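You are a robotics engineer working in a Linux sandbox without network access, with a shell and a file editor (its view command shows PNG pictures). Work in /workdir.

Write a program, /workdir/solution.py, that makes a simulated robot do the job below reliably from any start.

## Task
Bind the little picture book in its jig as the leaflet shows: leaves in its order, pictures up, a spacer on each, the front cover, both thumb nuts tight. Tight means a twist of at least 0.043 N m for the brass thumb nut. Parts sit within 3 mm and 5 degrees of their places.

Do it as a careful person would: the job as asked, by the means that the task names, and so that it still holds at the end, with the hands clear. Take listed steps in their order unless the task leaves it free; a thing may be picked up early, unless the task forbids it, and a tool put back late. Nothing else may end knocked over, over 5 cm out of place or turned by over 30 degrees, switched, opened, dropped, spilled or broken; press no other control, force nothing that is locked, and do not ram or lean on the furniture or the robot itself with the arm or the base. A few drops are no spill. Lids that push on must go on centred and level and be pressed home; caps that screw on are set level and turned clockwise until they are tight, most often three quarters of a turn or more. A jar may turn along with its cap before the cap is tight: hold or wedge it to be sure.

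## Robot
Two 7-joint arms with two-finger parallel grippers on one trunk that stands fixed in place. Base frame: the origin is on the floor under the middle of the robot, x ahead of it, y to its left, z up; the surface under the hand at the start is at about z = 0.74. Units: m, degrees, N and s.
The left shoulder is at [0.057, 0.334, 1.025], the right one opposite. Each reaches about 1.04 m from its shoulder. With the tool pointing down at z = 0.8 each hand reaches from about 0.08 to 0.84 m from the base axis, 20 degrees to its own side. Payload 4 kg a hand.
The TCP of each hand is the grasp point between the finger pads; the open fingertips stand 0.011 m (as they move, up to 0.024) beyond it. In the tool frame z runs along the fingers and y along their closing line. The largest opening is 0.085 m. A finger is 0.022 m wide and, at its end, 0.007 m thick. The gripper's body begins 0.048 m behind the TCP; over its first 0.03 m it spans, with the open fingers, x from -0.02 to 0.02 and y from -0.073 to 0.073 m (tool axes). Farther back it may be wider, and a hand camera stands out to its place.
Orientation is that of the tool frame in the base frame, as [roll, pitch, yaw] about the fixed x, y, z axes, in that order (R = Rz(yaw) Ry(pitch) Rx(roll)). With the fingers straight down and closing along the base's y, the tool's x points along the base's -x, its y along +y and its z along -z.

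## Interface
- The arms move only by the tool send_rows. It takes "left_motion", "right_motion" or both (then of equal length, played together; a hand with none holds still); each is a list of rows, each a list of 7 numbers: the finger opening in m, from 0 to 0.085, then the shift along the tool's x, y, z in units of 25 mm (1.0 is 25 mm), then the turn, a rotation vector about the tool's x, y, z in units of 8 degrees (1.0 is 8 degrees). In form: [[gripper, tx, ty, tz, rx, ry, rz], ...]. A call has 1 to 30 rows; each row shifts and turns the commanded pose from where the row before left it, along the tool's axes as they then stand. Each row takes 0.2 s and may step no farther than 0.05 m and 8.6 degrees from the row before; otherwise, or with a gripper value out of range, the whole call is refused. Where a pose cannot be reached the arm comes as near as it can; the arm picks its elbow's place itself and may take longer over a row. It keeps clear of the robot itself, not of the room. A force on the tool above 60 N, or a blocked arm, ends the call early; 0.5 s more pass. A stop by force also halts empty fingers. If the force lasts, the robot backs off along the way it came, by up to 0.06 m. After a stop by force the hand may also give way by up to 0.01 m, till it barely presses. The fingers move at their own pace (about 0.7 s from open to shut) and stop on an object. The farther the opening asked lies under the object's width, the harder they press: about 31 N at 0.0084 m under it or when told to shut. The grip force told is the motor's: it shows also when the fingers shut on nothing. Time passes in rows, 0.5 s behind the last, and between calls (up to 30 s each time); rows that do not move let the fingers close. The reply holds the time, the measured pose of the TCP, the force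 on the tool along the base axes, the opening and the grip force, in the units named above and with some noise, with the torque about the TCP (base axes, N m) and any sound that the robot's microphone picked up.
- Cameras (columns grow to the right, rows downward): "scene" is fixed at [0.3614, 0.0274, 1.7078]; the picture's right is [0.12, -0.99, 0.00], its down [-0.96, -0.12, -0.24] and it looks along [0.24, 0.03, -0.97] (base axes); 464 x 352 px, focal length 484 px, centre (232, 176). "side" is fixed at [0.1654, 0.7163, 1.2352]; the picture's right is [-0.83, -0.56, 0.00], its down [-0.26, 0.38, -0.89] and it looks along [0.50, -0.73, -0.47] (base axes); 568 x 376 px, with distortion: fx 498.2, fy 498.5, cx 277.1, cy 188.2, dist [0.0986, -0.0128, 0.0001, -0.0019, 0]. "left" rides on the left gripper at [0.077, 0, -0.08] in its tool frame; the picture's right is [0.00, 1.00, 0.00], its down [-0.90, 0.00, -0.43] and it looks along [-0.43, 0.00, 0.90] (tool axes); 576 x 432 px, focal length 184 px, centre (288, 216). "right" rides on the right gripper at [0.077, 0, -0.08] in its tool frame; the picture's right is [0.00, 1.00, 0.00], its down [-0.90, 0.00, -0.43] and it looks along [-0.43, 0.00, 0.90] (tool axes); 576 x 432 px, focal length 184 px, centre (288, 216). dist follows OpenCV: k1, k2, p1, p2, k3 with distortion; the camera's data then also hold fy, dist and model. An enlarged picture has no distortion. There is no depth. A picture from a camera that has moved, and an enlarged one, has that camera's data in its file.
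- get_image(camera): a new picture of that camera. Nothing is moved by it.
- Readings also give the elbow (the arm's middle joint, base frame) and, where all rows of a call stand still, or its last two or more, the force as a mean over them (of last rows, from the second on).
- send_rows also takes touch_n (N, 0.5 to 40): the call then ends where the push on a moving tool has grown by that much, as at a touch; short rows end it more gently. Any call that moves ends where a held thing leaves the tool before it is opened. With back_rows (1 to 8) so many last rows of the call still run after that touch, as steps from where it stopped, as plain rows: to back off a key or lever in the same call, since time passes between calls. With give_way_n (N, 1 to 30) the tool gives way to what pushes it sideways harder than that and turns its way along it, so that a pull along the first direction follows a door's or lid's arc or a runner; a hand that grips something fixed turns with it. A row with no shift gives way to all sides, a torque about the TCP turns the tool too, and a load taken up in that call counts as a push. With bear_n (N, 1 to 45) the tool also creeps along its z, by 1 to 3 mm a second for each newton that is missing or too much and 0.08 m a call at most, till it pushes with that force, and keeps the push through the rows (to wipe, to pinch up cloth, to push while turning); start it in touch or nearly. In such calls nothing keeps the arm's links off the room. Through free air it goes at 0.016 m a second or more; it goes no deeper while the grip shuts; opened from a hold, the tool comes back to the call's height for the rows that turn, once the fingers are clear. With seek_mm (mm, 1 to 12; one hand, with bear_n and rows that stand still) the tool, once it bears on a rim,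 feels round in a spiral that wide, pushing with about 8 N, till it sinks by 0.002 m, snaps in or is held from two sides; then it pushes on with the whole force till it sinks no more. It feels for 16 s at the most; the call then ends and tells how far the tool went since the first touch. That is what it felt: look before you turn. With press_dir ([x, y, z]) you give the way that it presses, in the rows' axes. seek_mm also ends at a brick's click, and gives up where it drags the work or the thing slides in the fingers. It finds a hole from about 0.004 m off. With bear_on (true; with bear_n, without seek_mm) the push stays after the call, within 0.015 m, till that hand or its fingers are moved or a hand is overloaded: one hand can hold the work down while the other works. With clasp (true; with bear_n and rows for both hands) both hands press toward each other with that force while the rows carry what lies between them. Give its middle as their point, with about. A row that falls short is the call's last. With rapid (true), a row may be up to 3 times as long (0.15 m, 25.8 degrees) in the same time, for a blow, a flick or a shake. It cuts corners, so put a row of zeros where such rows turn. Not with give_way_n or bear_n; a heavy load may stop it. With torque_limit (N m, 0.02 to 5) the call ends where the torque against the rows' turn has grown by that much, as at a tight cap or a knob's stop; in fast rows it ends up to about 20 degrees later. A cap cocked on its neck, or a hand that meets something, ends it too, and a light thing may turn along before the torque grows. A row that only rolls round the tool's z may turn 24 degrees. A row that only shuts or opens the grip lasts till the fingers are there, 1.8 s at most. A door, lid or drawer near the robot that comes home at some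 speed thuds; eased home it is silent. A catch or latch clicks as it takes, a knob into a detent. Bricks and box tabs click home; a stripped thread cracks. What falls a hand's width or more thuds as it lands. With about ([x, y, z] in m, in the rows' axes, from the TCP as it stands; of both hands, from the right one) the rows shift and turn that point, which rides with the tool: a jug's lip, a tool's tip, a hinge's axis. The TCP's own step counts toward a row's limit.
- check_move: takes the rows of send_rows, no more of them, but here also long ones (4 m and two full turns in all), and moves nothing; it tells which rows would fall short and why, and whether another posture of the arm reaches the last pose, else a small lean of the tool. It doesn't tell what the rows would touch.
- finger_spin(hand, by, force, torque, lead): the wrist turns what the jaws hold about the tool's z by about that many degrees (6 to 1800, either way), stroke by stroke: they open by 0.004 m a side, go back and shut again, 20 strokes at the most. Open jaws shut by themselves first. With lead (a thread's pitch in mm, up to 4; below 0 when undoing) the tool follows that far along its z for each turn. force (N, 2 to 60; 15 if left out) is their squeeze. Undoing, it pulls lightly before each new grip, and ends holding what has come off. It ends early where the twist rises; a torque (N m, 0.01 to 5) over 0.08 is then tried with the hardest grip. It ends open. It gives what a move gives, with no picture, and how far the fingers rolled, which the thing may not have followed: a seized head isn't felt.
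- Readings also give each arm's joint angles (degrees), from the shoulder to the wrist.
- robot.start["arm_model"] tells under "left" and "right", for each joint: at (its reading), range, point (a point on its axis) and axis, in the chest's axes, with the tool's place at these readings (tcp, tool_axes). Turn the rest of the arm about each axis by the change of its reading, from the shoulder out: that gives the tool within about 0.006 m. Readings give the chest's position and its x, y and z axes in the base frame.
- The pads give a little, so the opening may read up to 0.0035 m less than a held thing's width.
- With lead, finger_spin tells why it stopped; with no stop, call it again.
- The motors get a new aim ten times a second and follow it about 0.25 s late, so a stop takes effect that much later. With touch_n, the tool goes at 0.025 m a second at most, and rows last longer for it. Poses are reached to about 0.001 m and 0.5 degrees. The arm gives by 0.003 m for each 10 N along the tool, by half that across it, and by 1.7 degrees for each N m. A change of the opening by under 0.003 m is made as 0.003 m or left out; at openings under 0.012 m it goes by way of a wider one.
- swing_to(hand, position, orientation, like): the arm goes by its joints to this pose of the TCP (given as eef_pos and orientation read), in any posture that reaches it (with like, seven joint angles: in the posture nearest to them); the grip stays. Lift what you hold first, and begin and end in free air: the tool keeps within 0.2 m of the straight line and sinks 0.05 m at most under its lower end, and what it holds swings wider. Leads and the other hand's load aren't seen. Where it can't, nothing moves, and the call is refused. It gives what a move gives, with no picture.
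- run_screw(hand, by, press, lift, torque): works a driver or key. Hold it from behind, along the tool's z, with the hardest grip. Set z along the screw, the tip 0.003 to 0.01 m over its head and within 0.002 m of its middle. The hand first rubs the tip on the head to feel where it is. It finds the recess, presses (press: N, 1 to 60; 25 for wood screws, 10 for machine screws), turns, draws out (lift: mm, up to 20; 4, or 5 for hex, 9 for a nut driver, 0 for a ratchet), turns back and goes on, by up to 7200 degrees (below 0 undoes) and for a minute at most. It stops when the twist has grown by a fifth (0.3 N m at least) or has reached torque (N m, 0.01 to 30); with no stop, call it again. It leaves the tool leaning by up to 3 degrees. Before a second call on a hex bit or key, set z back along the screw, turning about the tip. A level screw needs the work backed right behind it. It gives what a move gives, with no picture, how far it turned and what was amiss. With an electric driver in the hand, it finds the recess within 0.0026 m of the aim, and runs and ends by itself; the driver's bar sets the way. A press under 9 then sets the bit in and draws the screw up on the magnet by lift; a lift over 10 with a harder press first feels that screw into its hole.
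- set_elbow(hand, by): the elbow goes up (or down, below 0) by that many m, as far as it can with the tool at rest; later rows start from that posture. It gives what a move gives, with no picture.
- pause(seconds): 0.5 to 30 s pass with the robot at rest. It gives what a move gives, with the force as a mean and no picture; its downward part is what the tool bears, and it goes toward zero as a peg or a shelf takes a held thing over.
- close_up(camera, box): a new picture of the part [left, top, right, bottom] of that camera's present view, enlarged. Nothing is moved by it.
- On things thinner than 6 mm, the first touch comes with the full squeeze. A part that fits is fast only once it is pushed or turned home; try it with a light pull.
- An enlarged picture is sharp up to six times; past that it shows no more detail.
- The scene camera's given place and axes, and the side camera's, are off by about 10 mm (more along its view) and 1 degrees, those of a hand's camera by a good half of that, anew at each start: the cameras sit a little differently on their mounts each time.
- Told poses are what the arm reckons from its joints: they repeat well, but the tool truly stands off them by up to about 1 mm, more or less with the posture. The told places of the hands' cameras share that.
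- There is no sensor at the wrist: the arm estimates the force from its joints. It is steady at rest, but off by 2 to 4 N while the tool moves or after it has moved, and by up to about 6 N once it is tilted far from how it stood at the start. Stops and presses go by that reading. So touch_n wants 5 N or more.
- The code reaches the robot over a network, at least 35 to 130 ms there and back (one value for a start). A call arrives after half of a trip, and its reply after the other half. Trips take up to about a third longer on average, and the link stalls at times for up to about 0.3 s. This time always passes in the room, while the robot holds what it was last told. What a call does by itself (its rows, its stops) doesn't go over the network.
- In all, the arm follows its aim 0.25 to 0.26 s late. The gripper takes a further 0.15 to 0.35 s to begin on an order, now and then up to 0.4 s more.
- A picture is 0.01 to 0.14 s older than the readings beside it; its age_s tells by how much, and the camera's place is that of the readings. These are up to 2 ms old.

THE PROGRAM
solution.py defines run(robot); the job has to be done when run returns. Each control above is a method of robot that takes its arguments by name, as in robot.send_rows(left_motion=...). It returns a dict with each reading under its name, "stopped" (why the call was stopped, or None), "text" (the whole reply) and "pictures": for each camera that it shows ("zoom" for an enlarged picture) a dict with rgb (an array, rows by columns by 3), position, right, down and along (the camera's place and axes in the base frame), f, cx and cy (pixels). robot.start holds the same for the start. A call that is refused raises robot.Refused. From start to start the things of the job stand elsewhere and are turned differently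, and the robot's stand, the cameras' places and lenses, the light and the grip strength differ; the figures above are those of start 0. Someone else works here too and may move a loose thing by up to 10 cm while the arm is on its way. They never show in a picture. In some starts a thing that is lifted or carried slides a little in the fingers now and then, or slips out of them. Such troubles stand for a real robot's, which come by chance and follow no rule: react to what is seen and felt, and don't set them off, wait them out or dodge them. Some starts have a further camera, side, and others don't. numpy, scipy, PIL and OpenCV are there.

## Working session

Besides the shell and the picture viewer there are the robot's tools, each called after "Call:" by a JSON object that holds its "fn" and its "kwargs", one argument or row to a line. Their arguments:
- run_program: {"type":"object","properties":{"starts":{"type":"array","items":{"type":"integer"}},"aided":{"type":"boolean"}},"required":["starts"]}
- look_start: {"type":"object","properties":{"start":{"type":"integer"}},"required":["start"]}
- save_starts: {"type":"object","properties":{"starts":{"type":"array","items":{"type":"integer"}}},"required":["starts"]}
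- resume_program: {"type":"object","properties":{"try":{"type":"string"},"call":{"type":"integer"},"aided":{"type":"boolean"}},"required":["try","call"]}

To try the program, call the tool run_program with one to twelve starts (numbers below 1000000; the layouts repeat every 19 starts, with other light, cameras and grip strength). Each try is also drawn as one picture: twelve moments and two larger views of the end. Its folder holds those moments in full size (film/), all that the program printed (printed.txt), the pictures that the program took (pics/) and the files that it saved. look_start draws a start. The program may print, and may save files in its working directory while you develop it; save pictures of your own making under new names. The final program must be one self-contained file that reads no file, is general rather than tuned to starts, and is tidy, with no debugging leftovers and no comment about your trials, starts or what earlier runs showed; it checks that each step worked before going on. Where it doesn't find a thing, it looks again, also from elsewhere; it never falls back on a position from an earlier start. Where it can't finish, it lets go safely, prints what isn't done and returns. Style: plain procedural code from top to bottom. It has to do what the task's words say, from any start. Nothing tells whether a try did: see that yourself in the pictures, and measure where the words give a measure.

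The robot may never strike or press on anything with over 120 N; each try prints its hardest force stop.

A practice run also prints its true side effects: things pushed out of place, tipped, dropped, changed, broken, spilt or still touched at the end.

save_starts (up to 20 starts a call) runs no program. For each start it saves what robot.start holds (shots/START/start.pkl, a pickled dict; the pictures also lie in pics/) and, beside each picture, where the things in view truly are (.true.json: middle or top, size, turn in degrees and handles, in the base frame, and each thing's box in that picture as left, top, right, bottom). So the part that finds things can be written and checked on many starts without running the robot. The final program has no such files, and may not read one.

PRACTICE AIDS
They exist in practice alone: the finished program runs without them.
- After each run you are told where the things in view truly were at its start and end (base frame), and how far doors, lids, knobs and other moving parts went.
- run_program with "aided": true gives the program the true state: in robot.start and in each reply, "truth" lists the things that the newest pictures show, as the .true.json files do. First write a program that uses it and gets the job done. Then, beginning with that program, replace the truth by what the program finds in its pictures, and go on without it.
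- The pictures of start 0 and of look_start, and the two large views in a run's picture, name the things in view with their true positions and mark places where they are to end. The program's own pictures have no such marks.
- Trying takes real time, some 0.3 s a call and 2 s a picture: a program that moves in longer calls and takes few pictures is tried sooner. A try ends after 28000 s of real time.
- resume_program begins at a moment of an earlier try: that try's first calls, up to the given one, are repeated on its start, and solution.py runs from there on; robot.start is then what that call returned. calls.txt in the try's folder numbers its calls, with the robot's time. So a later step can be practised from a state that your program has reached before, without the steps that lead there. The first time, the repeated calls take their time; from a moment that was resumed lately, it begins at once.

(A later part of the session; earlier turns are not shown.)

```bash
cd /workdir && wc -l src/*.py && cat src/p1.py
```

```text
    84 src/dbg.py
    33 src/drop.py
    24 src/e10.py
     8 src/e11.py
    39 src/e12.py
    14 src/e13.py
    22 src/e14.py
    12 src/e15.py
    15 src/e3.py
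    10 src/e4.py
    11 src/e5.py
    10 src/e6.py
    26 src/e7.py
     8 src/e8.py
    22 src/e9.py
   321 src/p1.py
   541 src/p2.py
   770 src/p3.py
    12 src/res.py
   124 src/vis.py
  2106 total
"""Bind the picture book in its jig, guided by the two hand cameras.

Poses are 4 x 4 matrices in metres; the sizes of the parts are in millimetres.
A flat part's frame lies on its underside midway between its holes, with x toward
the punched end. The jig's frame is that of a leaf lying on the back cover.
A nut's frame lies in the middle of its open end.
"""
from functools import lru_cache
from itertools import product
from types import SimpleNamespace

import cv2
import numpy as np
from numpy.linalg import inv, norm
from scipy.optimize import least_squares
from scipy.spatial.transform import Rotation

MM = 0.001
TABLE = 0.74
REST = TABLE + 0.014
HANDS = ("left", "right")
SIDE = {"left": 1, "right": -1}
MID_HEADING = {"left": -50, "right": 50}    # camera direction at the middle of the last joint's range
FOLDED, REACH = 0.28, 0.728                 # shoulder to wrist, with the elbow short of its two ends
CLEAR = TABLE + 0.062                       # just above the posts and nuts

LEAVES = ("blue", "pink", "green", "yellow")
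NAMES = {"jig": "jig", "spacer": "spacer", "cover": "front cover", "back": "back cover", "nut": "thumb nut",
         **{colour: colour + " leaf" for colour in LEAVES}}
NEAR, FAR, STEP, HALF = 11.0, -105.0, -12.0, 28.0
HOLE_Y, HOLE_R = 20.0, 3.25
STUB, LEAF, SPACER, COVER = 2.0, 4.5, 2.2, 4.0
SPACER_HALF = 10.5
STACK = len(LEAVES) * LEAF
PICTURE = (-97.3, -21.0, 22.6)
LABEL = (-92.4, -30.0, 13.1)
JIG = (-122.7, 28.7, 44.8)
JIG_TOP, JIG_FOOT = -4.0, -17.0
POST_R, POST_TOP = 2.5, 29.3
NUT_R, NUT_H = 6.8, 12.0
PITCH, THREAD = 0.8, 4.8                    # a nut's travel in one turn, and from the tip down to the cover
SEATED = 3.2                                # the most that a nut on the cover can seem to be above it
TIGHT = 0.08                                # N m, well over what the job asks
STROKE = 96                                 # degrees that a leaning hand turns a nut at a time
PAD = 11.0                                  # half the width of a finger
ROOM = 370                                  # the table is free this far to either side of the jig
LEANS = (-25, 45)                           # how far the hand can lean with its fingertips on the table
GAP = 0.007                                 # how much wider than a flat part the fingers open
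BANDS = (12, 9, 6, 4, 2.5, 1.5, 0.8, 0.6)   # the ever narrower bands that a fit searches for edges

# The board and the ridges that a waiting part lies on, as boxes in its frame.
SPACER_REST = [((-16, -26, -14), (16, 26, -8)), ((-5, -14, -8), (5, 14, 0))]
LEAF_REST = [((-98, -24, -14), (-2, 24, -8)), ((-87, -17, -8), (-77, 17, 0)), ((-23, -17, -8), (-13, 17, 0))]

# Log chromaticity of each material against the white table.
TINT = {
    "blue": (-0.30, 0.02, 0.28), "pink": (0.16, -0.15, -0.01), "green": (-0.09, 0.20, -0.11),
    "yellow": (0.29, 0.18, -0.47), "cover": (0.45, -0.05, -0.40), "back": (0.45, -0.05, -0.40),
    "jig": (0.24, 0.04, -0.28), "nut": (0.40, 0.19, -0.59), "spacer": (0.0, 0.0, 0.0),
}

S = SimpleNamespace()


class Setback(Exception):
    """A step did not work as planned."""


# ---------------------------------------------------------------- geometry

def pose(R=np.eye(3), p=(0, 0, 0)):
    T = np.eye(4)
    T[:3, :3], T[:3, 3] = R, p
    return T


def shift(x=0.0, y=0.0, z=0.0):
    return pose(p=(x, y, z))


def rot(axis, degrees):
    return Rotation.from_euler(axis, degrees, degrees=True).as_matrix()


def nudge(v):
    return pose(Rotation.from_rotvec(v[3:]).as_matrix(), v[:3])


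def apply(T, points):
    return np.asarray(points, float) @ T[:3, :3].T + T[:3, 3]


def grid(xs, ys, zs):
    return np.array(list(product(xs, ys, zs)), float)


def circle(count):
    angles = (np.arange(count) + 0.5) * 2 * np.pi / count
    return np.stack([np.cos(angles), np.sin(angles), 0 * angles], 1)


def yaw_of(T):
    return np.degrees(np.arctan2(T[1, 0], T[0, 0]))


def slant(T):
    return np.degrees(np.arccos(np.clip(T[2, 2], -1, 1)))


def level(T):
    return pose(rot("z", yaw_of(T)), T[:3, 3])


def downward(heading, lean=0.0):
    """Fingers down, the camera toward heading, the wrist leaning away from the camera."""
    return rot("z", heading) @ rot("y", -lean) @ rot("x", 180)


def heading_of(hand, T):
    heading = np.degrees(np.arctan2(T[0, 1], -T[1, 1]))
    return MID_HEADING[hand] + (heading - MID_HEADING[hand] + 180) % 360 - 180


def fingertip(opening):
    """How far the fingertips stand beyond the TCP at this opening, in mm."""
    return np.sqrt(57.15 ** 2 - (opening / MM / 2 - 5.4) ** 2) - 32.7


def fingertips(T, opening):
    half = opening / MM / 2
    return apply(T, grid((-PAD, PAD), (-half, half), [fingertip(opening)]) * MM)


def bounds(kind):
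    """The box around a part, in mm."""
    if kind == "jig":
        return np.array([[JIG[0], -JIG[2], JIG_FOOT], [JIG[1], JIG[2], POST_TOP]])
    if kind == "nut":
        return np.array([[-NUT_R, -NUT_R, 0], [NUT_R, NUT_R, NUT_H]])
    if kind == "spacer":
        return np.array([[-SPACER_HALF, -HALF, 0], [SPACER_HALF, HALF, SPACER]])
    return np.array([[FAR, -HALF, 0], [NEAR, HALF, LEAF if kind in LEAVES else COVER]])


def corners(kind, T, margin=0.0):
    return apply(T, grid(*(bounds(kind) + [[-margin], [margin]]).T) * MM)


def middle(kind, T):
    return corners(kind, T).mean(0)


def end_for_end(kind, T):
    return T @ pose(rot("z", 180), (bounds(kind)[:, 0].sum() * MM, 0, 0))


def both_ways(kind, T):
    """The poses that come to the same for a flat part."""
    return [T, end_for_end(kind, T)] if kind == "spacer" else [T]


def turned_nut(T, R=np.eye(3)):
    """The pose of a nut with the same middle, upright or turned as given."""
    return pose(R, middle("nut", T)) @ shift(z=-NUT_H / 2 * MM)


# ---------------------------------------------------------------- moving

def tool(hand):
    R = Rotation.from_euler("xyz", S.reading[hand + "_orientation"], degrees=True).as_matrix()
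    return pose(R, S.reading[hand + "_eef_pos"])


def opening(hand):
    return S.reading[hand + "_grip_width"]


def stretch(hand, T):
    return norm(apply(T, (0, 0, -S.hand_length)) - S.shoulder[hand])


def drawn_in(hand, T):
    """This pose, drawn toward the shoulder if the arm is too short for it."""
    arm = apply(T, (0, 0, -S.hand_length)) - S.shoulder[hand]
    share = np.sqrt((REACH + 0.002) ** 2 - arm[2] ** 2) / norm(arm[:2])
    return shift(*arm[:2] * min(0.0, share - 1)) @ T


def path(hand, start, goal, step):
    """Poses along a straight line, turning the way round that the last joint allows."""
    h0, h1 = heading_of(hand, start), heading_of(hand, goal)
    R0 = rot("z", -h0) @ start[:3, :3]
    turn = Rotation.from_matrix(rot("z", -h1) @ goal[:3, :3] @ R0.T).as_rotvec()
    way = goal[:3, 3] - start[:3, 3]
    count = int(np.ceil(max(norm(way) / step, (abs(h1 - h0) + np.degrees(norm(turn))) / 8, 1)))
    return [pose(rot("z", h0 + s * (h1 - h0)) @ Rotation.from_rotvec(s * turn).as_matrix() @ R0,
                 start[:3, 3] + s * way) for s in np.arange(1, count + 1) / count]


def follow(hand, poses, **options):
    """Send the hand through these poses; gives the reason if it stopped early."""
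    for first in range(0, len(poses), 30):
        chain = [S.aim[hand]] + poses[first:first + 30]
        rows = []
        for a, b in zip(chain, chain[1:]):
            d = inv(a) @ b
            turn = Rotation.from_matrix(d[:3, :3]).as_rotvec(degrees=True)
            rows.append([float(v) for v in (S.jaw[hand], *(d[:3, 3] / 0.025), *(turn / 8))])
        try:
            S.reading = S.robot.send_rows(**{hand + "_motion": rows}, **options)
        except S.robot.Refused as refusal:
            raise Setback(f"a move of the {hand} hand was refused: {refusal}") from None
        now, goal = tool(hand), chain[-1]
        off = inv(goal) @ now
        near = norm(off[:3, 3]) < 0.003 and Rotation.from_matrix(off[:3, :3]).magnitude() < 0.03
        if S.reading["stopped"] or not near:
            S.aim[hand] = now
        else:
            S.aim[hand] = goal @ nudge(0.1 * np.r_[off[:3, 3], Rotation.from_matrix(off[:3, :3]).as_rotvec()])
        if S.reading["stopped"]:
            return S.reading["stopped"]
    return None


def move(hand, goal, step=0.027):
    """Go to a pose through free air."""
    goal = drawn_in(hand, goal)
    for _ in range(3):
        stopped = follow(hand, [drawn_in(hand, T) for T in path(hand, S.aim[hand], goal, step)])
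        if stopped:
            raise Setback(f"the {hand} hand was stopped: {stopped}")
        if norm((S.aim[hand] - goal)[:3, 3]) < 0.001 and np.abs(S.aim[hand] - goal).max() < 0.02:
            return
    raise Setback(f"the {hand} hand falls short of its aim")


def creep(hand, goal, step=0.003, touch=6):
    """Go slowly toward a pose until something is felt; gives how far short it ended."""
    stopped = follow(hand, path(hand, S.aim[hand], goal, step), touch_n=touch)
    short = norm(tool(hand)[:3, 3] - goal[:3, 3])
    if 0.002 < short < 0.02 and not stopped:    # the touch came so late that the arm still presses toward the goal
        S.aim[hand] = goal
        follow(hand, [tool(hand)])
    return short


def set_jaw(hand, width):
    S.jaw[hand] = float(np.clip(width, 0, 0.085))
    follow(hand, [S.aim[hand]] * 2)


def raised(hand, T, height):
    """This pose, lifted if need be till the fingertips and their load are at that height."""
    points = fingertips(T, 0.03)
    if S.held and S.held.hand == hand:
        points = np.vstack([points, corners(S.held.kind, T @ S.held.pose)])
    return shift(z=max(0.0, height - points[:, 2].min())) @ T


def travel(hand, goal, height=CLEAR):
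    """Up to a safe height, across, and down to the goal."""
    for stop in (raised(hand, S.aim[hand], height), raised(hand, goal, height), goal):
        if np.abs(stop - S.aim[hand]).max() > 0.002:
            move(hand, stop)


def steer(hand, goal, lead_in):
    """Come down on a pose from a little above; gives the aim that makes up for the joints' friction."""
    move(hand, shift(z=lead_in) @ goal)
    move(hand, goal, 0.003)
    return pose(p=goal[:3, 3] - tool(hand)[:3, 3]) @ S.aim[hand]


def parking(hand):
    return pose(downward(MID_HEADING[hand]), (0.36, 0.40 * SIDE[hand], TABLE + 0.27))


def park(hand):
    if norm(S.aim[hand][:3, 3] - parking(hand)[:3, 3]) > 0.01:
        travel(hand, parking(hand), TABLE + 0.17)


def use(hand):
    """Make room for this hand by parking the other."""
    park(HANDS[1 - HANDS.index(hand)])


def possible(hand, T):
    """Is this pose within the arm's reach and clear of the table and the leaflet?"""
    bulk = apply(T, np.vstack([grid((60, 100), (-20, 20), (-62, -100)), grid([95], (-50, 50), [-130]),
                               grid((-55, 20), (-30, 30), [-60]), grid([0], (-73, 73), [-30])]) * MM)
    across, _, above = apply(inv(S.leaflet), bulk).T
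    return (FOLDED < stretch(hand, T) < REACH and abs(heading_of(hand, T) - MID_HEADING[hand]) < 150
            and bulk[:, 2].min() > TABLE + 0.03 and not np.any((abs(across) < 0.225) & (above < 0.012)))


def strain(hand, stops):
    """How awkward these poses are for an arm; infinite if one cannot be taken."""
    if not all(stretch(hand, T) < REACH for T in stops) or not all(possible(hand, T) for T in stops):
        return np.inf
    longest = max(stretch(hand, T) for T in stops)
    twist = max(abs(heading_of(hand, T) - MID_HEADING[hand]) for T in stops)
    return twist / 60 + 30 * max(longest, 0.9 - longest) + 600 * max(0.0, longest - 0.705)


def ranked(options):
    """The options whose cost, their first item, is finite, cheapest first."""
    return sorted((option for option in options if np.isfinite(option[0])), key=lambda option: option[0])


def unfold(hand):
    """Park an arm with its elbow out and every joint far from its ends."""
    goal = parking(hand)
    angles = Rotation.from_matrix(goal[:3, :3]).as_euler("xyz", degrees=True)
    try:
        S.reading = S.robot.swing_to(hand=hand, position=goal[:3, 3].tolist(), orientation=angles.tolist(),
                                     like=[-60, 25, -70, 105, 25, 70, 0])
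    except S.robot.Refused:
        travel(hand, goal, TABLE + 0.2)
    S.aim[hand] = tool(hand)
```

```bash
cd /workdir && cat src/p3.py | head -520
```

```text
def take_stock(kind, count):
    """Where the parts of a kind wait, looking from further places till all have been seen."""
    found = []
    for T in sightings(kind, count=count, least=0.7 if kind == "nut" else 0.62):
        if all(norm((middle(kind, T) - middle(kind, other))[:2]) > 0.025 for other in found):
            found.append(T)
        if len(found) == count:
            break
    return found


def survey():
    """Find the jig and the parts, read the leaflet and calibrate both cameras; gives the order of the leaves."""
    S.jig = search("jig")
    S.leaflet = leaflet_behind(S.jig)
    order = read_leaflet()
    for hand in HANDS:
        visit(hand, pose(downward(MID_HEADING[hand]), (0.55, middle("jig", S.jig)[1] + 0.12 * SIDE[hand], TABLE + 0.24)))
        leaves = [(kind, T) for kind in LEAVES for T in spot(hand, kind)] or [("blue", search("blue"))]
        calibrate(hand, *min(leaves, key=lambda leaf: norm(middle(*leaf) - S.shoulder[hand])))
    S.jig = level(search("jig"))
    S.known = {kind: take_stock(kind, 1) for kind in LEAVES + ("cover",)}
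    S.known["spacer"] = take_stock("spacer", len(LEAVES))
    S.known["nut"] = [pose(p=(*middle("nut", T)[:2], TABLE)) for T in take_stock("nut", 2)]
    S.rests = [(SPACER_REST if kind == "spacer" else LEAF_REST, level(shift(z=REST - T[2, 3]) @ T))
               for kind in S.known for T in S.known[kind] if kind != "nut"]
    orient_jig()
    S.leaflet[0, 3] = leaflet_behind(S.jig)[0, 3]
    return order


# ---------------------------------------------------------------- holding things

def way_up(T):
    """The steepest direction that runs along the finger pads of a hand in this pose."""
    return (0, 0, 1) - T[2, 1] * T[:3, 1]


def take(hand, kind, T, grip, width):
    """Lower the open fingers around a part, shut them on it and lift it."""
    above = pose(p=0.014 * way_up(T @ grip))
    if creep(hand, inv(above) @ steer(hand, above @ T @ grip, 0.008)) > 0.0015:
        follow(hand, [shift(z=(fingertip(width) - fingertip(opening(hand)) - 1) * MM) @ tool(hand)])
    face = pose(p=middle(kind, T)) if kind == "nut" else T @ shift(z=bounds(kind)[1, 2] * MM)
    if apply(inv(face), fingertips(tool(hand), width))[:, 2].min() > 0:
        raise Setback(f"the fingers cannot get down beside the {NAMES[kind]}")
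    set_jaw(hand, width - 0.004)
    held = inv(tool(hand)) @ T
    held[1, 3] = inv(grip)[1, 3]
    S.held = SimpleNamespace(hand=hand, kind=kind, pose=held, width=width)
    if not gripping():
        raise Setback(f"the fingers missed the {NAMES[kind]}")
    move(hand, shift(z=0.02) @ S.aim[hand], 0.008)
    S.misses = 0


def gripping():
    return S.held is not None and -0.002 < opening(S.held.hand) - S.held.width < 0.003


def in_hand():
    """Where the held part is now."""
    hand, kind = S.held.hand, S.held.kind
    if not gripping():
        raise Setback(f"the {NAMES[kind]} has left the fingers")
    view = look(hand, corners(kind, tool(hand) @ S.held.pose, 12))
    view.blockers += posts()
    guess = view.tool @ S.held.pose
    if kind == "nut":
        result = fit(kind, guess, (3, 3, 0.01, 0.1, 0.1, 0.1), [view], widest=4)
    else:
        result = fit(kind, guess, (4, 1, 3, 3, 6, 2), [view], widest=4)
        if result.quality < 0.75:
            wider = fit(kind, guess, (10, 2, 6, 10, 20, 3), [view], widest=12)
            result = max(result, wider, key=lambda result: result.quality)
    if result.quality < 0.5:
        raise Setback(f"the {NAMES[kind]} cannot be made out in the fingers")
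    S.held.pose = inv(view.tool) @ result.pose
    return result.pose


def release(hand):
    set_jaw(hand, opening(hand) + 0.01)
    S.held = None
    move(hand, raised(hand, S.aim[hand], CLEAR + 0.005), 0.01)


def put_back():
    """Lay the held part down where it came from, as level as the arm can."""
    hand, kind, held = S.held.hand, S.held.kind, S.held.pose
    if kind == "nut":
        goals = [pose(downward(*angles)) for angles in product(range(0, 360, 30), range(LEANS[0], LEANS[1] + 1, 2))]
    else:
        goals = [home @ inv(held) @ pose(rot("y", tip)) for home in both_ways(kind, S.home) for tip in range(-40, 41, 5)]
    heights, options = relief(S.height), []
    for goal in goals:
        goal = pose(p=middle(kind, S.home) - middle(kind, goal @ held)) @ goal
        goal = shift(z=S.home[2, 3] - corners(kind, goal @ held)[:, 2].min()) @ goal
        fall = max(0.0, TABLE + 0.001 - fingertips(goal, S.held.width)[:, 2].min())
        goal = shift(z=fall) @ goal
        cramped = clearance(heights, apply(goal, underside(S.held.width)[1])) < 0.002
        options.append((strain(hand, [goal]) + 3 * slant(goal @ held) + 3 * fall / MM + 1000 * cramped, goal))
    if not ranked(options):
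        raise Setback(f"the {NAMES[kind]} cannot be taken back to its place")
    goal = ranked(options)[0][1]
    travel(hand, shift(z=0.015) @ goal)
    creep(hand, shift(z=-0.0005) @ goal)
    S.last_seen = middle(kind, S.home)
    release(hand)


def let_go():
    """After a setback: put down what is still held, open the fingers and lift them clear."""
    for hand in HANDS:
        try:
            if gripping() and S.held.hand == hand:
                put_back()
        except Setback as trouble:
            print(f"Setback: {trouble}")
            if gripping():
                creep(hand, shift(z=TABLE - tool(hand)[2, 3]) @ S.aim[hand])
        if S.held and S.held.hand == hand:
            S.last_seen, S.held = middle(S.held.kind, tool(hand) @ S.held.pose), None
        if fingertips(tool(hand), opening(hand))[:, 2].min() < CLEAR:
            set_jaw(hand, max(S.jaw[hand], opening(hand) + 0.006 * (S.reading[hand + "_gripper_force"] > 3)))
            follow(hand, path(hand, S.aim[hand], drawn_in(hand, raised(hand, S.aim[hand], CLEAR + 0.005)), 0.01))


def regroup(trouble):
    """Report a setback, let go and give both arms a fresh posture."""
    print(f"Setback: {trouble}")
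    let_go()
    for hand in HANDS:
        try:
            park(hand)
        except Setback as further:
            print(f"Setback: {further}")
        unfold(hand)


def next_part(kind):
    """The place where the next part of a kind was seen at the start, if it was."""
    S.home = S.known[kind].pop(0) if S.known[kind] else None
    S.last_seen = None if S.home is None else middle(kind, S.home)
    return S.home


def find_part(kind):
    """Find a part that is not where it was thought to be, passing over those that still wait or are in place."""
    others = [middle(kind, T) for T in S.known[kind] + (fastened() if kind == "nut" else [])]

    def astray(T):
        return T is not None and all(norm((middle(kind, T) - other)[:2]) > 0.012 for other in others)

    for T in filter(astray, sightings(kind, S.last_seen, len(others) + 1, (0.0, 0.02, 0.04))):
        T = examine(kind, T)
        if astray(T):
            S.home, S.last_seen = level(T) if S.home is None else S.home, middle(kind, T)
            return T
    if not S.known[kind]:
        raise Setback(f"the {NAMES[kind]} is nowhere to be seen")
    return next_part(kind)


# ---------------------------------------------------------------- leaves, spacers and the cover

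def flat_grip(kind, x, heading, lean):
    """The tool's pose in the frame of a flat part that it holds across its width."""
    angle = np.radians(abs(lean)) + 1e-6
    depth = 2.5 + 0.4 * PAD * np.sin(angle)
    height = depth + bounds(kind)[1, 2] / 2
    behind = -height * np.tan(angle)
    ahead = min(height / np.tan(angle), 2 * PAD / np.cos(angle) + behind)
    way = 1 if lean >= 0 else -1
    corner = np.array([-way * (ahead + behind) / 2, 0, -depth])
    tcp = corner - downward(0, lean) @ (-way * PAD, 0, fingertip(2 * HALF * MM))
    return pose(rot("z", heading), (x * MM, 0, 0)) @ pose(downward(0, lean), tcp * MM)


def plan_flat(kind, T):
    """The hand and grip that reach both the part and the posts, as upright as can be.

    Where the jig is far off, the part is threaded with a slight tilt, which its holes allow.
    """
    for tilt in (0, 3, 5, 7):
        options = []
        for start, heading, lean in product(both_ways(kind, T), (0, 180), range(-12, 31, 2)):
            grip = flat_grip(kind, 0 if kind == "spacer" else -24, heading, lean)
            for hand, way in product(HANDS, (-1, 1)):
                end = S.jig @ pose(rot("x", way * tilt))
                stops = [shift(z=z) @ P @ grip for P in (end, start) for z in (0.045, 0)]
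                options.append((strain(hand, stops) + abs(lean) * (1 if lean > 0 else 2), hand, start, grip))
        if ranked(options):
            return ranked(options)[0][1:]
    raise Setback(f"the {NAMES[kind]} is out of reach")


def on_rest(T):
    return slant(T) < 2.5 and abs(T[2, 3] - REST) < 0.003


def pick_flat(kind, T):
    hand, T, grip = plan_flat(kind, T)
    use(hand)
    S.jaw[hand] = 2 * HALF * MM + GAP
    travel(hand, shift(z=0.045) @ T @ grip)
    result = fit(kind, T, (10, 10, 5, 1, 1, 8), [look(hand, corners(kind, T, 14))])
    if result.quality < 0.6:
        raise Setback(f"the {NAMES[kind]} is not where it was")
    take(hand, kind, result.pose, grip, 2 * HALF * MM)
    in_hand()


def thread_flat(layer):
    """Lower the held part over the posts and let it drop onto the stack; gives where it then lies."""
    hand, kind = S.held.hand, S.held.kind

    def over(height, x=0.0, y=0.0):
        for tilt in sorted(range(-9, 10), key=abs):
            part = S.jig @ pose(rot("x", tilt), np.array([x, y, POST_TOP + abs(tilt) / 3]) * MM)
            goal = part @ inv(S.held.pose)
            if stretch(hand, goal) < REACH and -goal[2, 2] > np.cos(np.radians(40)):
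                return shift(z=height * MM) @ goal
        raise Setback(f"the {NAMES[kind]} has turned too far in the fingers")

    def threaded():
        holes = apply(inv(S.jig) @ in_hand(), grid([0], (-HOLE_Y, HOLE_Y), [0]) * MM) / MM
        return holes[:, 2].max() < POST_TOP - 2 and norm(holes[:, :2] - [[0, -HOLE_Y], [0, HOLE_Y]], axis=1).max() < 2.5

    for x, y in ((0, 0), (0, 0), (0.7, 0), (-0.7, 0), (0, 0.7), (0, -0.7)):
        for back in (0, 30, -30):
            travel(hand, over(9, back))
            if measure_jig(hand, (in_hand(), *(bounds(kind) + [[-1.5], [1.5]]))):
                break
        else:
            raise Setback("the jig is not where it was")
        aim = steer(hand, over(2.5, x, y), 0.0065)
        drop = apply(inv(S.jig), fingertips(tool(hand), opening(hand)))[:, 2].min() - (layer + 1) * MM
        aim = shift(z=-min(drop, (POST_TOP + 2 - layer) * MM)) @ aim
        short = creep(hand, aim)
        if threaded():
            break
    else:
        raise Setback(f"the {NAMES[kind]} does not go on the posts")
    for aside in circle(4)[[0, 2, 1, 3]] * 0.8 * MM:
        if short > 0.002:       # a hole has caught on the shoulder below the thread
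            move(hand, shift(z=short + 0.0015) @ pose(p=aside) @ aim, 0.003)
            short = creep(hand, pose(p=aside) @ aim, 0.002)
    release(hand)
    S.last_seen = middle(kind, S.jig)
    S.height = max(S.height, layer + bounds(kind)[1, 2])
    return in_stack(hand, kind, layer) if measure_jig(hand) else None


def in_stack(hand, kind, layer):
    """The pose of a part if it is seen to lie flat in its place in the stack, else None."""
    place = S.jig @ shift(z=layer * MM)
    view = look(hand, corners(kind, place, 12))
    view.blockers += posts()
    result = fit(kind, place, (2, 2, 8, 5, 5, 3), [view])
    return result.pose if result.quality > 0.65 and seated(kind, result.pose, layer) else None


def like_jig(kind, T):
    """Of the two poses of a part whose ends look alike, the one that points the jig's way."""
    return end_for_end(kind, T) if kind in ("spacer", "back") and T[:3, 0] @ S.jig[:3, 0] < 0 else T


def seated(kind, T, layer):
    off = (corners(kind, inv(S.jig) @ like_jig(kind, T)) - corners(kind, shift(z=layer * MM))) / MM
    flat = abs(off[:, 2]).max() < (4.5 if kind == "spacer" else 2)      # a small part's height is hard to judge
    return flat and norm(off.mean(0)[:2]) < 2.8 and norm(off[:, :2], axis=1).max() < 5


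def add_flat(kind, layer):
    """Bring one flat part into the stack, whatever befalls it on the way."""
    T = next_part(kind)
    for _ in range(16):
        try:
            T = recover_flat(kind, layer) if T is None else T
            if seated(kind, T, layer):
                S.top = S.top if kind == "spacer" else (kind, layer)
                return
            pick_flat(kind, T)
            T = thread_flat(layer)
        except Setback as trouble:
            regroup(trouble)
            T = None
    raise Setback(f"the {NAMES[kind]} could not be put in its place")


# ---------------------------------------------------------------- setting things right

def relief(layer):
    """A height map, in cells of 1 mm, of the rests, the waiting parts, the jig and the book."""
    boxes = [(S.jig, (JIG[0], -JIG[2], JIG_FOOT), (JIG[1], JIG[2], -1)),
             (S.jig, (FAR, -HALF, 0), (NEAR, HALF, layer)),
             (S.jig, (FAR, -HALF, 0), (STEP - 2, HALF, LEAF * np.ceil(layer / LEAF))), *posts()]
    boxes += [(T, *bounds(kind)) for kind in S.known for T in S.known[kind]]
    for rest, T in S.rests:
        boxes += [(T, *ridge) for ridge in rest[1:]]
        boxes += [(pose(T[:3, :3], (T + beside)[:3, 3] / 2), *rest[0]) for other, beside in S.rests
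                  if other == rest and norm((beside - T)[:3, 3]) < 0.09]
    heights = np.full((2000, 2000), TABLE, np.float32)
    heights[abs(np.arange(2000) - cells(middle("jig", S.jig))[1]) > ROOM] = TABLE + 0.13
    margin = np.array([1.5, 1.5, 0])
    solids = [apply(T, grid(*zip(low - margin, high + margin)) * MM) for T, low, high in boxes]
    for points in sorted(solids, key=lambda points: points[:, 2].max()):
        cv2.fillConvexPoly(heights, cv2.convexHull(cells(points)), float(points[:, 2].max()))
    return heights


def cells(points):
    return np.int32(np.rint(points[..., :2] / MM + (0, 1000)))


def clearance(heights, points):
    where = cells(points)
    return (points[..., 2] - heights[where[..., 1], where[..., 0]]).min(-1)


@lru_cache
def underside(width):
    """Points on the fingertips, and on the rest of the hand, that can meet something as it takes this width."""
    half, tip, across = width / MM / 2, fingertip(width), np.linspace(-PAD, PAD, 5)
    tips = np.vstack([grid(across, (half + 1, half + 4, half + 7), [tip]),
                      grid(across, [half + 7 + GAP / MM / 2], [fingertip(width + GAP)])])
    body = np.vstack([grid((-8, 0, 8), (half + 17, half + 24), [tip - 18]),
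                      grid(range(-20, 21, 8), np.arange(half + 4, half + 38, 8), [tip - 38]),
                      grid(range(-40, 33, 8), range(4, 45, 8), [-47]), grid(range(-56, 101, 8), (4, 12, 20), [-60]),
                      grid([-56], range(4, 53, 16), range(-200, -60, 20))])
    return [np.vstack([points, points * (1, -1, 1)]) * MM for points in (tips, body)]


def sunk(G, width, depth, heights):
    """A hand's pose with the fingertips let down past G by this depth, or as far as there is room; None if none."""
    tips, body = underside(width)
    G = G @ shift(z=-fingertip(width) * MM)
    sinks = -np.arange(-14, depth, 0.5)[:, None] * MM * way_up(G)
    free = np.cumprod(clearance(heights, apply(G, tips) + sinks[:, None]) > -0.0003).sum()
    G = pose(p=sinks[free - 1]) @ G
    return G if free and clearance(heights, apply(G, body)) > 0.002 else None


def flat_pinches(kind, T, hold, half, heights):
    """Ways to pinch a fallen flat part at one place, as (flaw, tool pose, width): the more edge covered, the better."""
    low, high = bounds(kind)
    rims = block_edges(low[0], high[0] if kind in ("spacer", "cover") else STEP, HALF, high[2], high[2], np.zeros(3))
    rims = np.array([rim[:, :3] for rim in (rims[2:] if half == HALF else rims[:2])]) * MM
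    for roll, heading, lean in product(range(-20, 21, 5), (0, 180), range(-30, 31, 5)):
        sine, cosine = np.sin(np.radians(abs(roll))), np.cos(np.radians(roll))
        width = (2 * half * cosine + high[2] * sine) * MM
        G = T @ hold @ pose(rot("x", roll) @ downward(heading, lean), (0, 0, high[2] * MM))
        G = sunk(G, width, high[2] + 2.5 + half * sine, heights)
        if G is None or -G[2, 2] < 0.8:
            continue
        x, _, z = np.moveaxis(apply(inv(G) @ T, rims) / MM, -1, 0)
        covered = ((abs(x) < PAD) * np.clip(fingertip(width) - z - 0.7, 0, 3.5)).sum(1).min()
        grounded = clearance(heights, apply(G, underside(width)[0])) < 0.0005    # then the tips have to bear down
        if covered > 2:
            yield 400 / covered + abs(roll) + abs(lean) / 4, shift(z=-0.002 * grounded) @ G, width


def nut_pinches(T, turn, heights):
    """Ways to pinch a fallen nut from one side, as (flaw, tool pose, width): the easier to stand it up, the better."""
    heading = np.degrees(np.arctan2(T[1, 2], T[0, 2])) + turn
    for lean, offset in product((LEANS[0], -15, 0, 15, 30, 40), range(-8, 9, 2)):
        ahead, across, down = T[:3, 2] @ downward(heading, lean)
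        by_ends = abs(across) > 0.98
        width = (NUT_H if by_ends else 2 * NUT_R) * MM
        G = sunk(pose(downward(heading, lean), middle("nut", T)) @ shift(offset * MM), width, 5.5, heights)
        if G is None or (abs(across) > 0.2 and not by_ends):
            continue
        x, _, z = middle("nut", inv(G) @ T) / MM
        inside = min(PAD - abs(x), fingertip(width) - z)
        needed = 180 if by_ends else np.degrees(np.arctan2(ahead, -down))
        if inside > 1.5:
            yield 100 / inside + 2 * abs(needed - np.clip(needed, *LEANS)) + abs(lean) / 4, G, width


def plan_pinches(kind, T, heights):
    """The best hand, grip and width for each place where a fallen part can be pinched, best first."""
    if kind == "nut":
        places = [nut_pinches(T, turn, heights) for turn in range(0, 360, 15)]
    elif kind == "spacer":
        places = [flat_pinches(kind, T, shift(x * MM), HALF, heights) for x in (-10, 0, 10)]
        places += [flat_pinches(kind, T, pose(rot("z", 90), (0, y * MM, 0)), SPACER_HALF, heights)
                   for y in range(-28, 29, 7)]
    else:
        places = [flat_pinches(kind, T, shift(x * MM), HALF, heights) for x in range(-99, -14, 7)]
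    choices = []
    for pinches in places:
        options = []
        for (flaw, G, width), hand in product(pinches, HANDS):
            grip = inv(T) @ G
            there = strain(hand, [shift(z=0.03) @ G, G])
            back = min(50, *(strain(hand, [home @ grip]) for home in both_ways(kind, S.home)))
            overhang = middle(kind, inv(grip))[0] / MM
            options.append((flaw + there + back + max(overhang / 8, -overhang / 3), hand, grip, width))
        choices += ranked(options)[:1]
    return [choice[1:] for choice in ranked(choices)]


def coax(kind, T, heights):
    """Slide a fallen part a little way toward free room, with the shut fingers on its face."""
    low, high = bounds(kind)
    around = grid(np.arange(low[0] - 12, high[0] + 13, 3), np.arange(low[1] - 12, high[1] + 13, 3), [0])
    around = apply(turned_nut(T) if kind == "nut" else T, around * MM)
    way = min((rot("z", angle) @ (0.015, 0, 0) for angle in range(0, 360, 30)),
              key=lambda way: np.maximum(0, -clearance(heights, (around + way)[:, None])).sum())
    options = []
    for hand, heading, lean in product(HANDS, range(-90, 91, 15), range(0, 31, 6)):
        G = pose(downward(heading, lean), middle(kind, T)) @ shift(PAD * (lean > 0) * MM, 0, -fingertip(0) * MM)
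        room = min(0.002, clearance(heights, apply(G, np.vstack(underside(0)))))
        options.append((strain(hand, [G]) + lean - 10 * room / MM, hand, G))
    if not ranked(options):
        raise Setback(f"the {NAMES[kind]} is out of reach")
    _, hand, G = ranked(options)[0]
    use(hand)
    S.jaw[hand] = 0.0
    travel(hand, shift(z=0.015) @ G, max(CLEAR, corners(kind, T)[:, 2].max() + 0.01))
    creep(hand, shift(z=-0.01) @ G, 0.002)
    follow(hand, path(hand, S.aim[hand], pose(p=way) @ S.aim[hand], 0.0015), bear_n=5)
    move(hand, raised(hand, S.aim[hand], CLEAR + 0.02))


def fetch_home(kind, T, layer):
    """Take a fallen part back to where it waited; each miss in a row calls for another way of doing it."""
    heights = relief(layer)
    choices = plan_pinches(kind, T, heights) if S.misses % 3 else []
    if not choices:
        coax(kind, T, heights)
        T = find_part(kind)
        choices = plan_pinches(kind, T, heights)
    if not choices:
        raise Setback(f"there is no room for the fingers beside the {NAMES[kind]}")
    hand, grip, width = choices[min(len(choices) - 1, 2 * (S.misses % 3 == 2))]
    use(hand)
    S.jaw[hand] = width + GAP
    travel(hand, pose(p=0.035 * way_up(T @ grip)) @ T @ grip, max(CLEAR, corners(kind, T)[:, 2].max() + 0.01))
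    take(hand, kind, T, grip, width)
    in_hand()
    put_back()


def recover_flat(kind, layer):
    """Find a flat part that has gone astray and make ready for a new try; gives where the part then lies."""
    find_jig()
    T = in_stack(visit(*vantage(middle(kind, S.jig))), kind, layer)
    T = find_part(kind) if T is None else T
    if seated(kind, T, layer):
        return T
    S.misses += 1
    if S.misses > 1 or not on_rest(T):
        fetch_home(kind, T, layer)
        T = S.home
    square_book()
    return T


def recover_nut():
    """Find a nut that has gone astray and stand it on its open end where it waited; gives its pose.

    Picked up with the hand leaning one way and put down with it leaning the other, it tips by a quarter turn.
    """
    for _ in range(5):
        T = find_part("nut")
        if slant(T) < 10 and norm((T - S.home)[:3, 3]) < 0.015:
            return pose(p=T[:3, 3])
        S.misses += 1
        fetch_home("nut", T, STACK + COVER)
    raise Setback("the thumb nut will not stand up")


def fit_top(hand, guess=None, slack=(6, 6, 8, 5, 5, 8)):
    """Fit the uppermost leaf or cover of the book."""
    kind, layer = S.top
    place = S.jig @ shift(z=layer * MM)
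    view = look(hand, corners(kind, place, 16))
    view.blockers += posts()
    if kind == "cover":
        view.blockers += [(post_tip(y), (-NUT_R, -NUT_R, -7), (NUT_R, NUT_R, NUT_H)) for y in (-HOLE_Y, HOLE_Y)]
    elif kind in LEAVES:
        view.blockers.append((place @ shift(z=STUB * MM), *(bounds("spacer") + [[-1.5], [1.5]])))
    return fit(kind, place if guess is None else guess, slack, [view])


def reseat_book(T):
    """Take the whole book by its sides, set it square in the jig and slide it off the fence that it rides on."""
    downhill = np.clip(T[:2, 2] * 0.06, -0.002, 0.002)
    T = pose(rot("z", yaw_of(T)), (*T[:2, 3], S.jig[2, 3] + 0.001))
    options = []
    for hand, heading, lean in product(HANDS, (0, 180), range(-12, 31, 2)):
        grip = flat_grip("cover", (FAR + NEAR) / 2, heading, lean)
        stops = [shift(z=z) @ P @ grip for P in (T, S.jig) for z in (0.035, 0)]
        options.append((strain(hand, stops) + abs(lean), hand, grip))
    _, hand, grip = min(options, key=lambda option: option[0])
    use(hand)
    S.jaw[hand] = 0.07
    travel(hand, shift(z=0.035) @ T @ grip)
    creep(hand, T @ grip)
    set_jaw(hand, 0.052)
    move(hand, shift(z=0.004) @ S.aim[hand], 0.003)
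    creep(hand, shift(z=-0.0055) @ steer(hand, shift(z=0.005) @ S.jig @ grip, 0.002), 0.001)
    follow(hand, [shift(*downhill * share) @ S.aim[hand] for share in (0.5, 1)])
    release(hand)


def square_book():
    """See to it that the book lies flat between the jig's fences; tells whether it does."""
    kind, layer = S.top
    for tries_left in range(5, -1, -1):
        find_jig()
        centre = middle(kind, S.jig)
        hand = visit(*vantage(centre))
        top = fit_top(hand)
        found = [top.pose] if top.quality > 0.55 else [
            T for T in spot(hand, kind, 4) if norm((middle(kind, T) - centre)[:2]) < 0.06]
```

```bash
cd /workdir && sed -n 520,770p src/p3.py
```

```text
            T for T in spot(hand, kind, 4) if norm((middle(kind, T) - centre)[:2]) < 0.06]
        if not found or seated(kind, found[0], layer):
            return bool(found)
        if tries_left:
            reseat_book(like_jig(kind, found[0]))
    return False


# ---------------------------------------------------------------- thumb nuts

def nut_grip(heading, lean):
    """The tool's pose in the frame of an upright nut, with the fingertips just above its lower rim."""
    corner = np.array([0.24 * lean - PAD, 0, 2.5])
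    tcp = corner - downward(0, lean) @ (-PAD, 0, fingertip(2 * NUT_R * MM))
    return pose(rot("z", heading)) @ pose(downward(0, lean), tcp * MM)


def plan_nut(y, T=None):
    """The hand, heading and lean for turning a nut on this post, and the headings for picking it up at T."""
    for leans in ([0], range(6, 28, 3)):
        options = []
        for lean, hand in product(leans, HANDS):
            sweep = (-STROKE / 2, 0, STROKE / 2) if lean else (-65, 0, 65)
            cost, heading = min((strain(hand, [shift(z=z) @ post_tip(y) @ nut_grip(heading + turn, lean)
                                               for turn in sweep for z in (0.014, -0.008)]), heading)
                                for heading in range(-90, 91, 10))
            picks = [(0, heading)] if T is None else sorted(
                (strain(hand, [shift(z=z) @ T @ nut_grip(pick, lean) for z in (0.035, 0)]), pick)
                for pick in range(-135, 136, 45))
            reachable = [pick for effort, pick in picks if np.isfinite(effort)]
            options.append((cost + picks[0][0] / 4 + lean, hand, heading, lean, reachable))
        if ranked(options):
            return ranked(options)[0][1:]
    raise Setback("a thumb nut or its post is out of reach")


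def stroke(hand, nut, degrees):
    """Turn the hand clockwise about the nut's axis."""
    steps = np.linspace(0, degrees, int(np.ceil(abs(degrees) / 6)) + 1)[1:]
    start = inv(nut) @ S.aim[hand]
    stopped = follow(hand, [nut @ pose(rot("z", -step)) @ start for step in steps])
    if stopped and "left the tool" not in stopped:
        raise Setback(f"the {hand} hand was stopped: {stopped}")


def spin(hand, degrees):
    """Let the wrist turn the nut, then wind back; gives how far it got if the nut held it back."""
    before = S.reading[hand + "_joint angles"][6]
    S.reading = reply = S.robot.finger_spin(hand=hand, by=degrees, force=20, torque=TIGHT, lead=PITCH)
    S.aim[hand] = tool(hand)
    set_jaw(hand, 0.024)
    back = SIDE[hand] * (before - S.reading[hand + "_joint angles"][6])
    follow(hand, [S.aim[hand] @ pose(rot("z", step)) for step in np.linspace(0, back, int(abs(back) / 8) + 2)[1:]])
    return reply["fingers rolled"] if "twist" in (reply["stopped"] or "") else None


def pick_nut(hand, T, grip):
    use(hand)
    S.jaw[hand] = 0.026
    travel(hand, shift(z=0.035) @ T @ grip)
    result = fit("nut", T, (10, 10, 0.3, 0.1, 0.1, 0.1), [look(hand, corners("nut", T, 14))], widest=9)
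    if result.quality < 0.6:
        raise Setback("the thumb nut is not where it was")
    take(hand, "nut", result.pose, grip, 2 * NUT_R * MM)
    in_hand()


def set_nut(hand, y, heading):
    """Set the held nut level on a post; gives where it then is.

    Its rim is first touched on the post's tip: once it has gone on, it sits clearly lower than that.
    """
    def sight(height):
        travel(hand, pose(p=rot("z", heading) @ (-0.012, 0, 0.014)) @ post_tip(y) @ turn @ inv(S.held.pose))
        if not measure_jig(hand, (in_hand(), *bounds("nut"))):
            raise Setback("the jig is not where it was")
        if norm((S.held.pose - as_picked)[:3, 3]) > 0.002:
            raise Setback("the thumb nut has slid in the fingers")
        return find_tip(hand, pose(p=(*post_tip(y)[:2, 3], height)))

    def lower(tip, aside, above):
        goal = shift(z=above) @ tip @ pose(p=rot("z", heading) @ (*aside, 0) * MM) @ turn @ inv(S.held.pose)
        creep(hand, shift(z=-above - 0.006) @ steer(hand, goal, 0.006), 0.001)
        if not gripping():
            raise Setback("the thumb nut has left the fingers")
        return pose(p=(tool(hand) @ S.held.pose)[:3, 3])

    as_picked = S.held.pose
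    turn = pose(rot("z", heading - heading_of(hand, S.aim[hand]) + yaw_of(S.aim[hand] @ as_picked)))
    for aside in ((0, 0), (0, 0), (0.8, 0), (-0.8, 0), (0, 0.8), (0, -0.8)):
        height = post_tip(y)[2, 3]
        rim = lower(sight(height), (0, 4.4), 0.003)[2, 3]
        if abs(rim - height) > 0.0028:
            continue
        nut = lower(sight(rim), aside, 0.0015)
        if nut[2, 3] < rim - 0.0012:
            return nut
        touching, cover = S.aim[hand], fit_top(hand).pose
        move(hand, shift(z=0.006) @ touching, 0.003)
        lifted = fit_top(hand, cover, (0.2, 0.2, 8, 0.1, 0.1, 0.1)).pose
        if lifted[2, 3] > cover[2, 3] + 0.003:      # the book came up too, so the nut had gone on
            creep(hand, touching, 0.001)
            return nut
    raise Setback("the thumb nut does not go on the post")


def start_nut(y, T, tries):
    """Pick up a nut, set it on a post and give it its first turn."""
    hand, heading, lean, picks = plan_nut(y, T)
    pick_nut(hand, T, nut_grip(picks[tries % len(picks)], lean))
    nut = set_nut(hand, y, heading + STROKE / 2)
    S.held = None
    S.aim[hand] = shift(z=-0.0005) @ S.aim[hand]
    stroke(hand, nut, STROKE)
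    release(hand)


def nut_on_post(hand, nut, heading):
    """Measure a nut on its post from both ends of a stroke, with the hand open; None if it is not there."""
    views = []
    for turn in (-STROKE / 2, STROKE / 2):
        stroke(hand, nut, heading_of(hand, S.aim[hand]) - heading - turn)
        views.append(look(hand, corners("nut", nut, 10)))
    result = fit("nut", nut, (2, 2, 3, 0.1, 0.1, 0.1), views, widest=4)
    return pose(p=result.pose[:3, 3]) if result.quality > 0.45 else None


def nut_gap(hand, nut, heading):
    """Where a nut that has to be on its post is, and how far above the cover in mm."""
    nut = nut_on_post(hand, nut, heading)
    if nut is None:
        raise Setback("the thumb nut is not on its post")
    return nut, (nut[2, 3] - S.jig[2, 3]) / MM - STACK - COVER


def spin_tight(hand, heading, nut):
    """Run a nut down with an upright hand, till the wrist twice in a row feels that it is tight."""
    felt = False
    for _ in range(10):
        nut, gap = nut_gap(hand, nut, heading)
        if felt and gap > SEATED:
            raise Setback("the thumb nut jams above the cover")
        nut = shift(z=-min(0.5, gap) * MM) @ nut
        stroke(hand, nut, STROKE / 2)
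        move(hand, nut @ nut_grip(heading, 0))
        rolled = spin(hand, 90 if felt else 720)
        if felt and rolled is not None and rolled < 45:
            return
        felt = rolled is not None
    raise Setback("the thumb nut does not get tight")


def stroke_tight(hand, heading, lean, nut):
    """Run a nut down with a leaning hand.

    Its wrist cannot tell the nut's twist from the post's, so it turns on past the end of the thread.
    There the pads slip on the knurl, which takes more twist than the job asks.
    """
    advance = PITCH * STROKE / 360
    nut, gap = nut_gap(hand, nut, heading)
    to_go = min(gap + 1, THREAD - advance) + 0.6 * PITCH
    for _ in range(8):
        low = shift(z=-min(1, gap) * MM) @ nut
        for count in range(min(6, int(np.ceil(to_go / advance)))):
            stroke(hand, nut, heading_of(hand, S.aim[hand]) - heading - STROKE / 2)
            move(hand, shift(z=-np.clip(gap - 1, 0, count * advance) * MM) @ low @ nut_grip(heading + STROKE / 2, lean))
            set_jaw(hand, 0.009)
            stroke(hand, nut, STROKE)
            to_go -= advance * (opening(hand) / MM > 2 * NUT_R - 1.5)
            set_jaw(hand, 0.024)
        nut, gap = nut_gap(hand, nut, heading)
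        if to_go <= 0 and gap < SEATED:
            return
        to_go = to_go if to_go > 0 else gap
    raise Setback("the thumb nut does not get tight")


def tighten_nut(y):
    """Run the nut on this post down tight; tells whether there is one."""
    hand, heading, lean, _ = plan_nut(y)
    nut = shift(z=-0.004) @ post_tip(y)
    use(hand)
    S.jaw[hand] = 0.026
    travel(hand, shift(z=0.022) @ nut @ nut_grip(heading - STROKE / 2, lean))
    nut = nut_on_post(hand, nut, heading)
    if nut is None:
        return False
    creep(hand, nut @ nut_grip(heading + STROKE / 2, lean))
    if lean:
        stroke_tight(hand, heading, lean, nut)
    else:
        spin_tight(hand, heading, nut)
    move(hand, raised(hand, S.aim[hand], CLEAR + 0.01), 0.01)
    return True


def add_nut(y):
    """Screw a nut tight on one post, whatever befalls it on the way."""
    T = next_part("nut")
    for tries in range(16):
        try:
            square_book()
            if T is not None:
                start_nut(y, T, tries)
            if tighten_nut(y):
                S.nuts.append(y)
                return
            T = recover_nut()
        except Setback as trouble:
            regroup(trouble)
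            T = None
    raise Setback("a thumb nut could not be screwed on")


# ---------------------------------------------------------------- the job

def prepare():
    for hand in reversed(HANDS):
        unfold(hand)
    for _ in range(3):
        try:
            return survey()
        except Setback as trouble:
            print(f"Setback: {trouble}")
    raise Setback("the work place could not be surveyed")


def run(robot):
    set_up(robot)
    left = ["the leaves and spacers", "the front cover", "the thumb nuts"]
    try:
        for count, colour in enumerate(prepare()):
            add_flat(colour, count * LEAF)
            add_flat("spacer", count * LEAF + STUB)
        left.pop(0)
        add_flat("cover", STACK)
        left.pop(0)
        add_nut(-HOLE_Y)
        add_nut(HOLE_Y)
        left = ["the book's seat in the jig"]
        if not square_book():
            raise Setback("it does not lie flat there")
        print("The book is bound and both thumb nuts are tight.")
    except (Setback, robot.Refused) as trouble:
        print(f"Not finished: {', '.join(left)} ({trouble}).")
    for hand in HANDS:
        try:
            let_go()
            park(hand)
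        except Setback as trouble:
            print(f"The {hand} hand is not parked: {trouble}")
```

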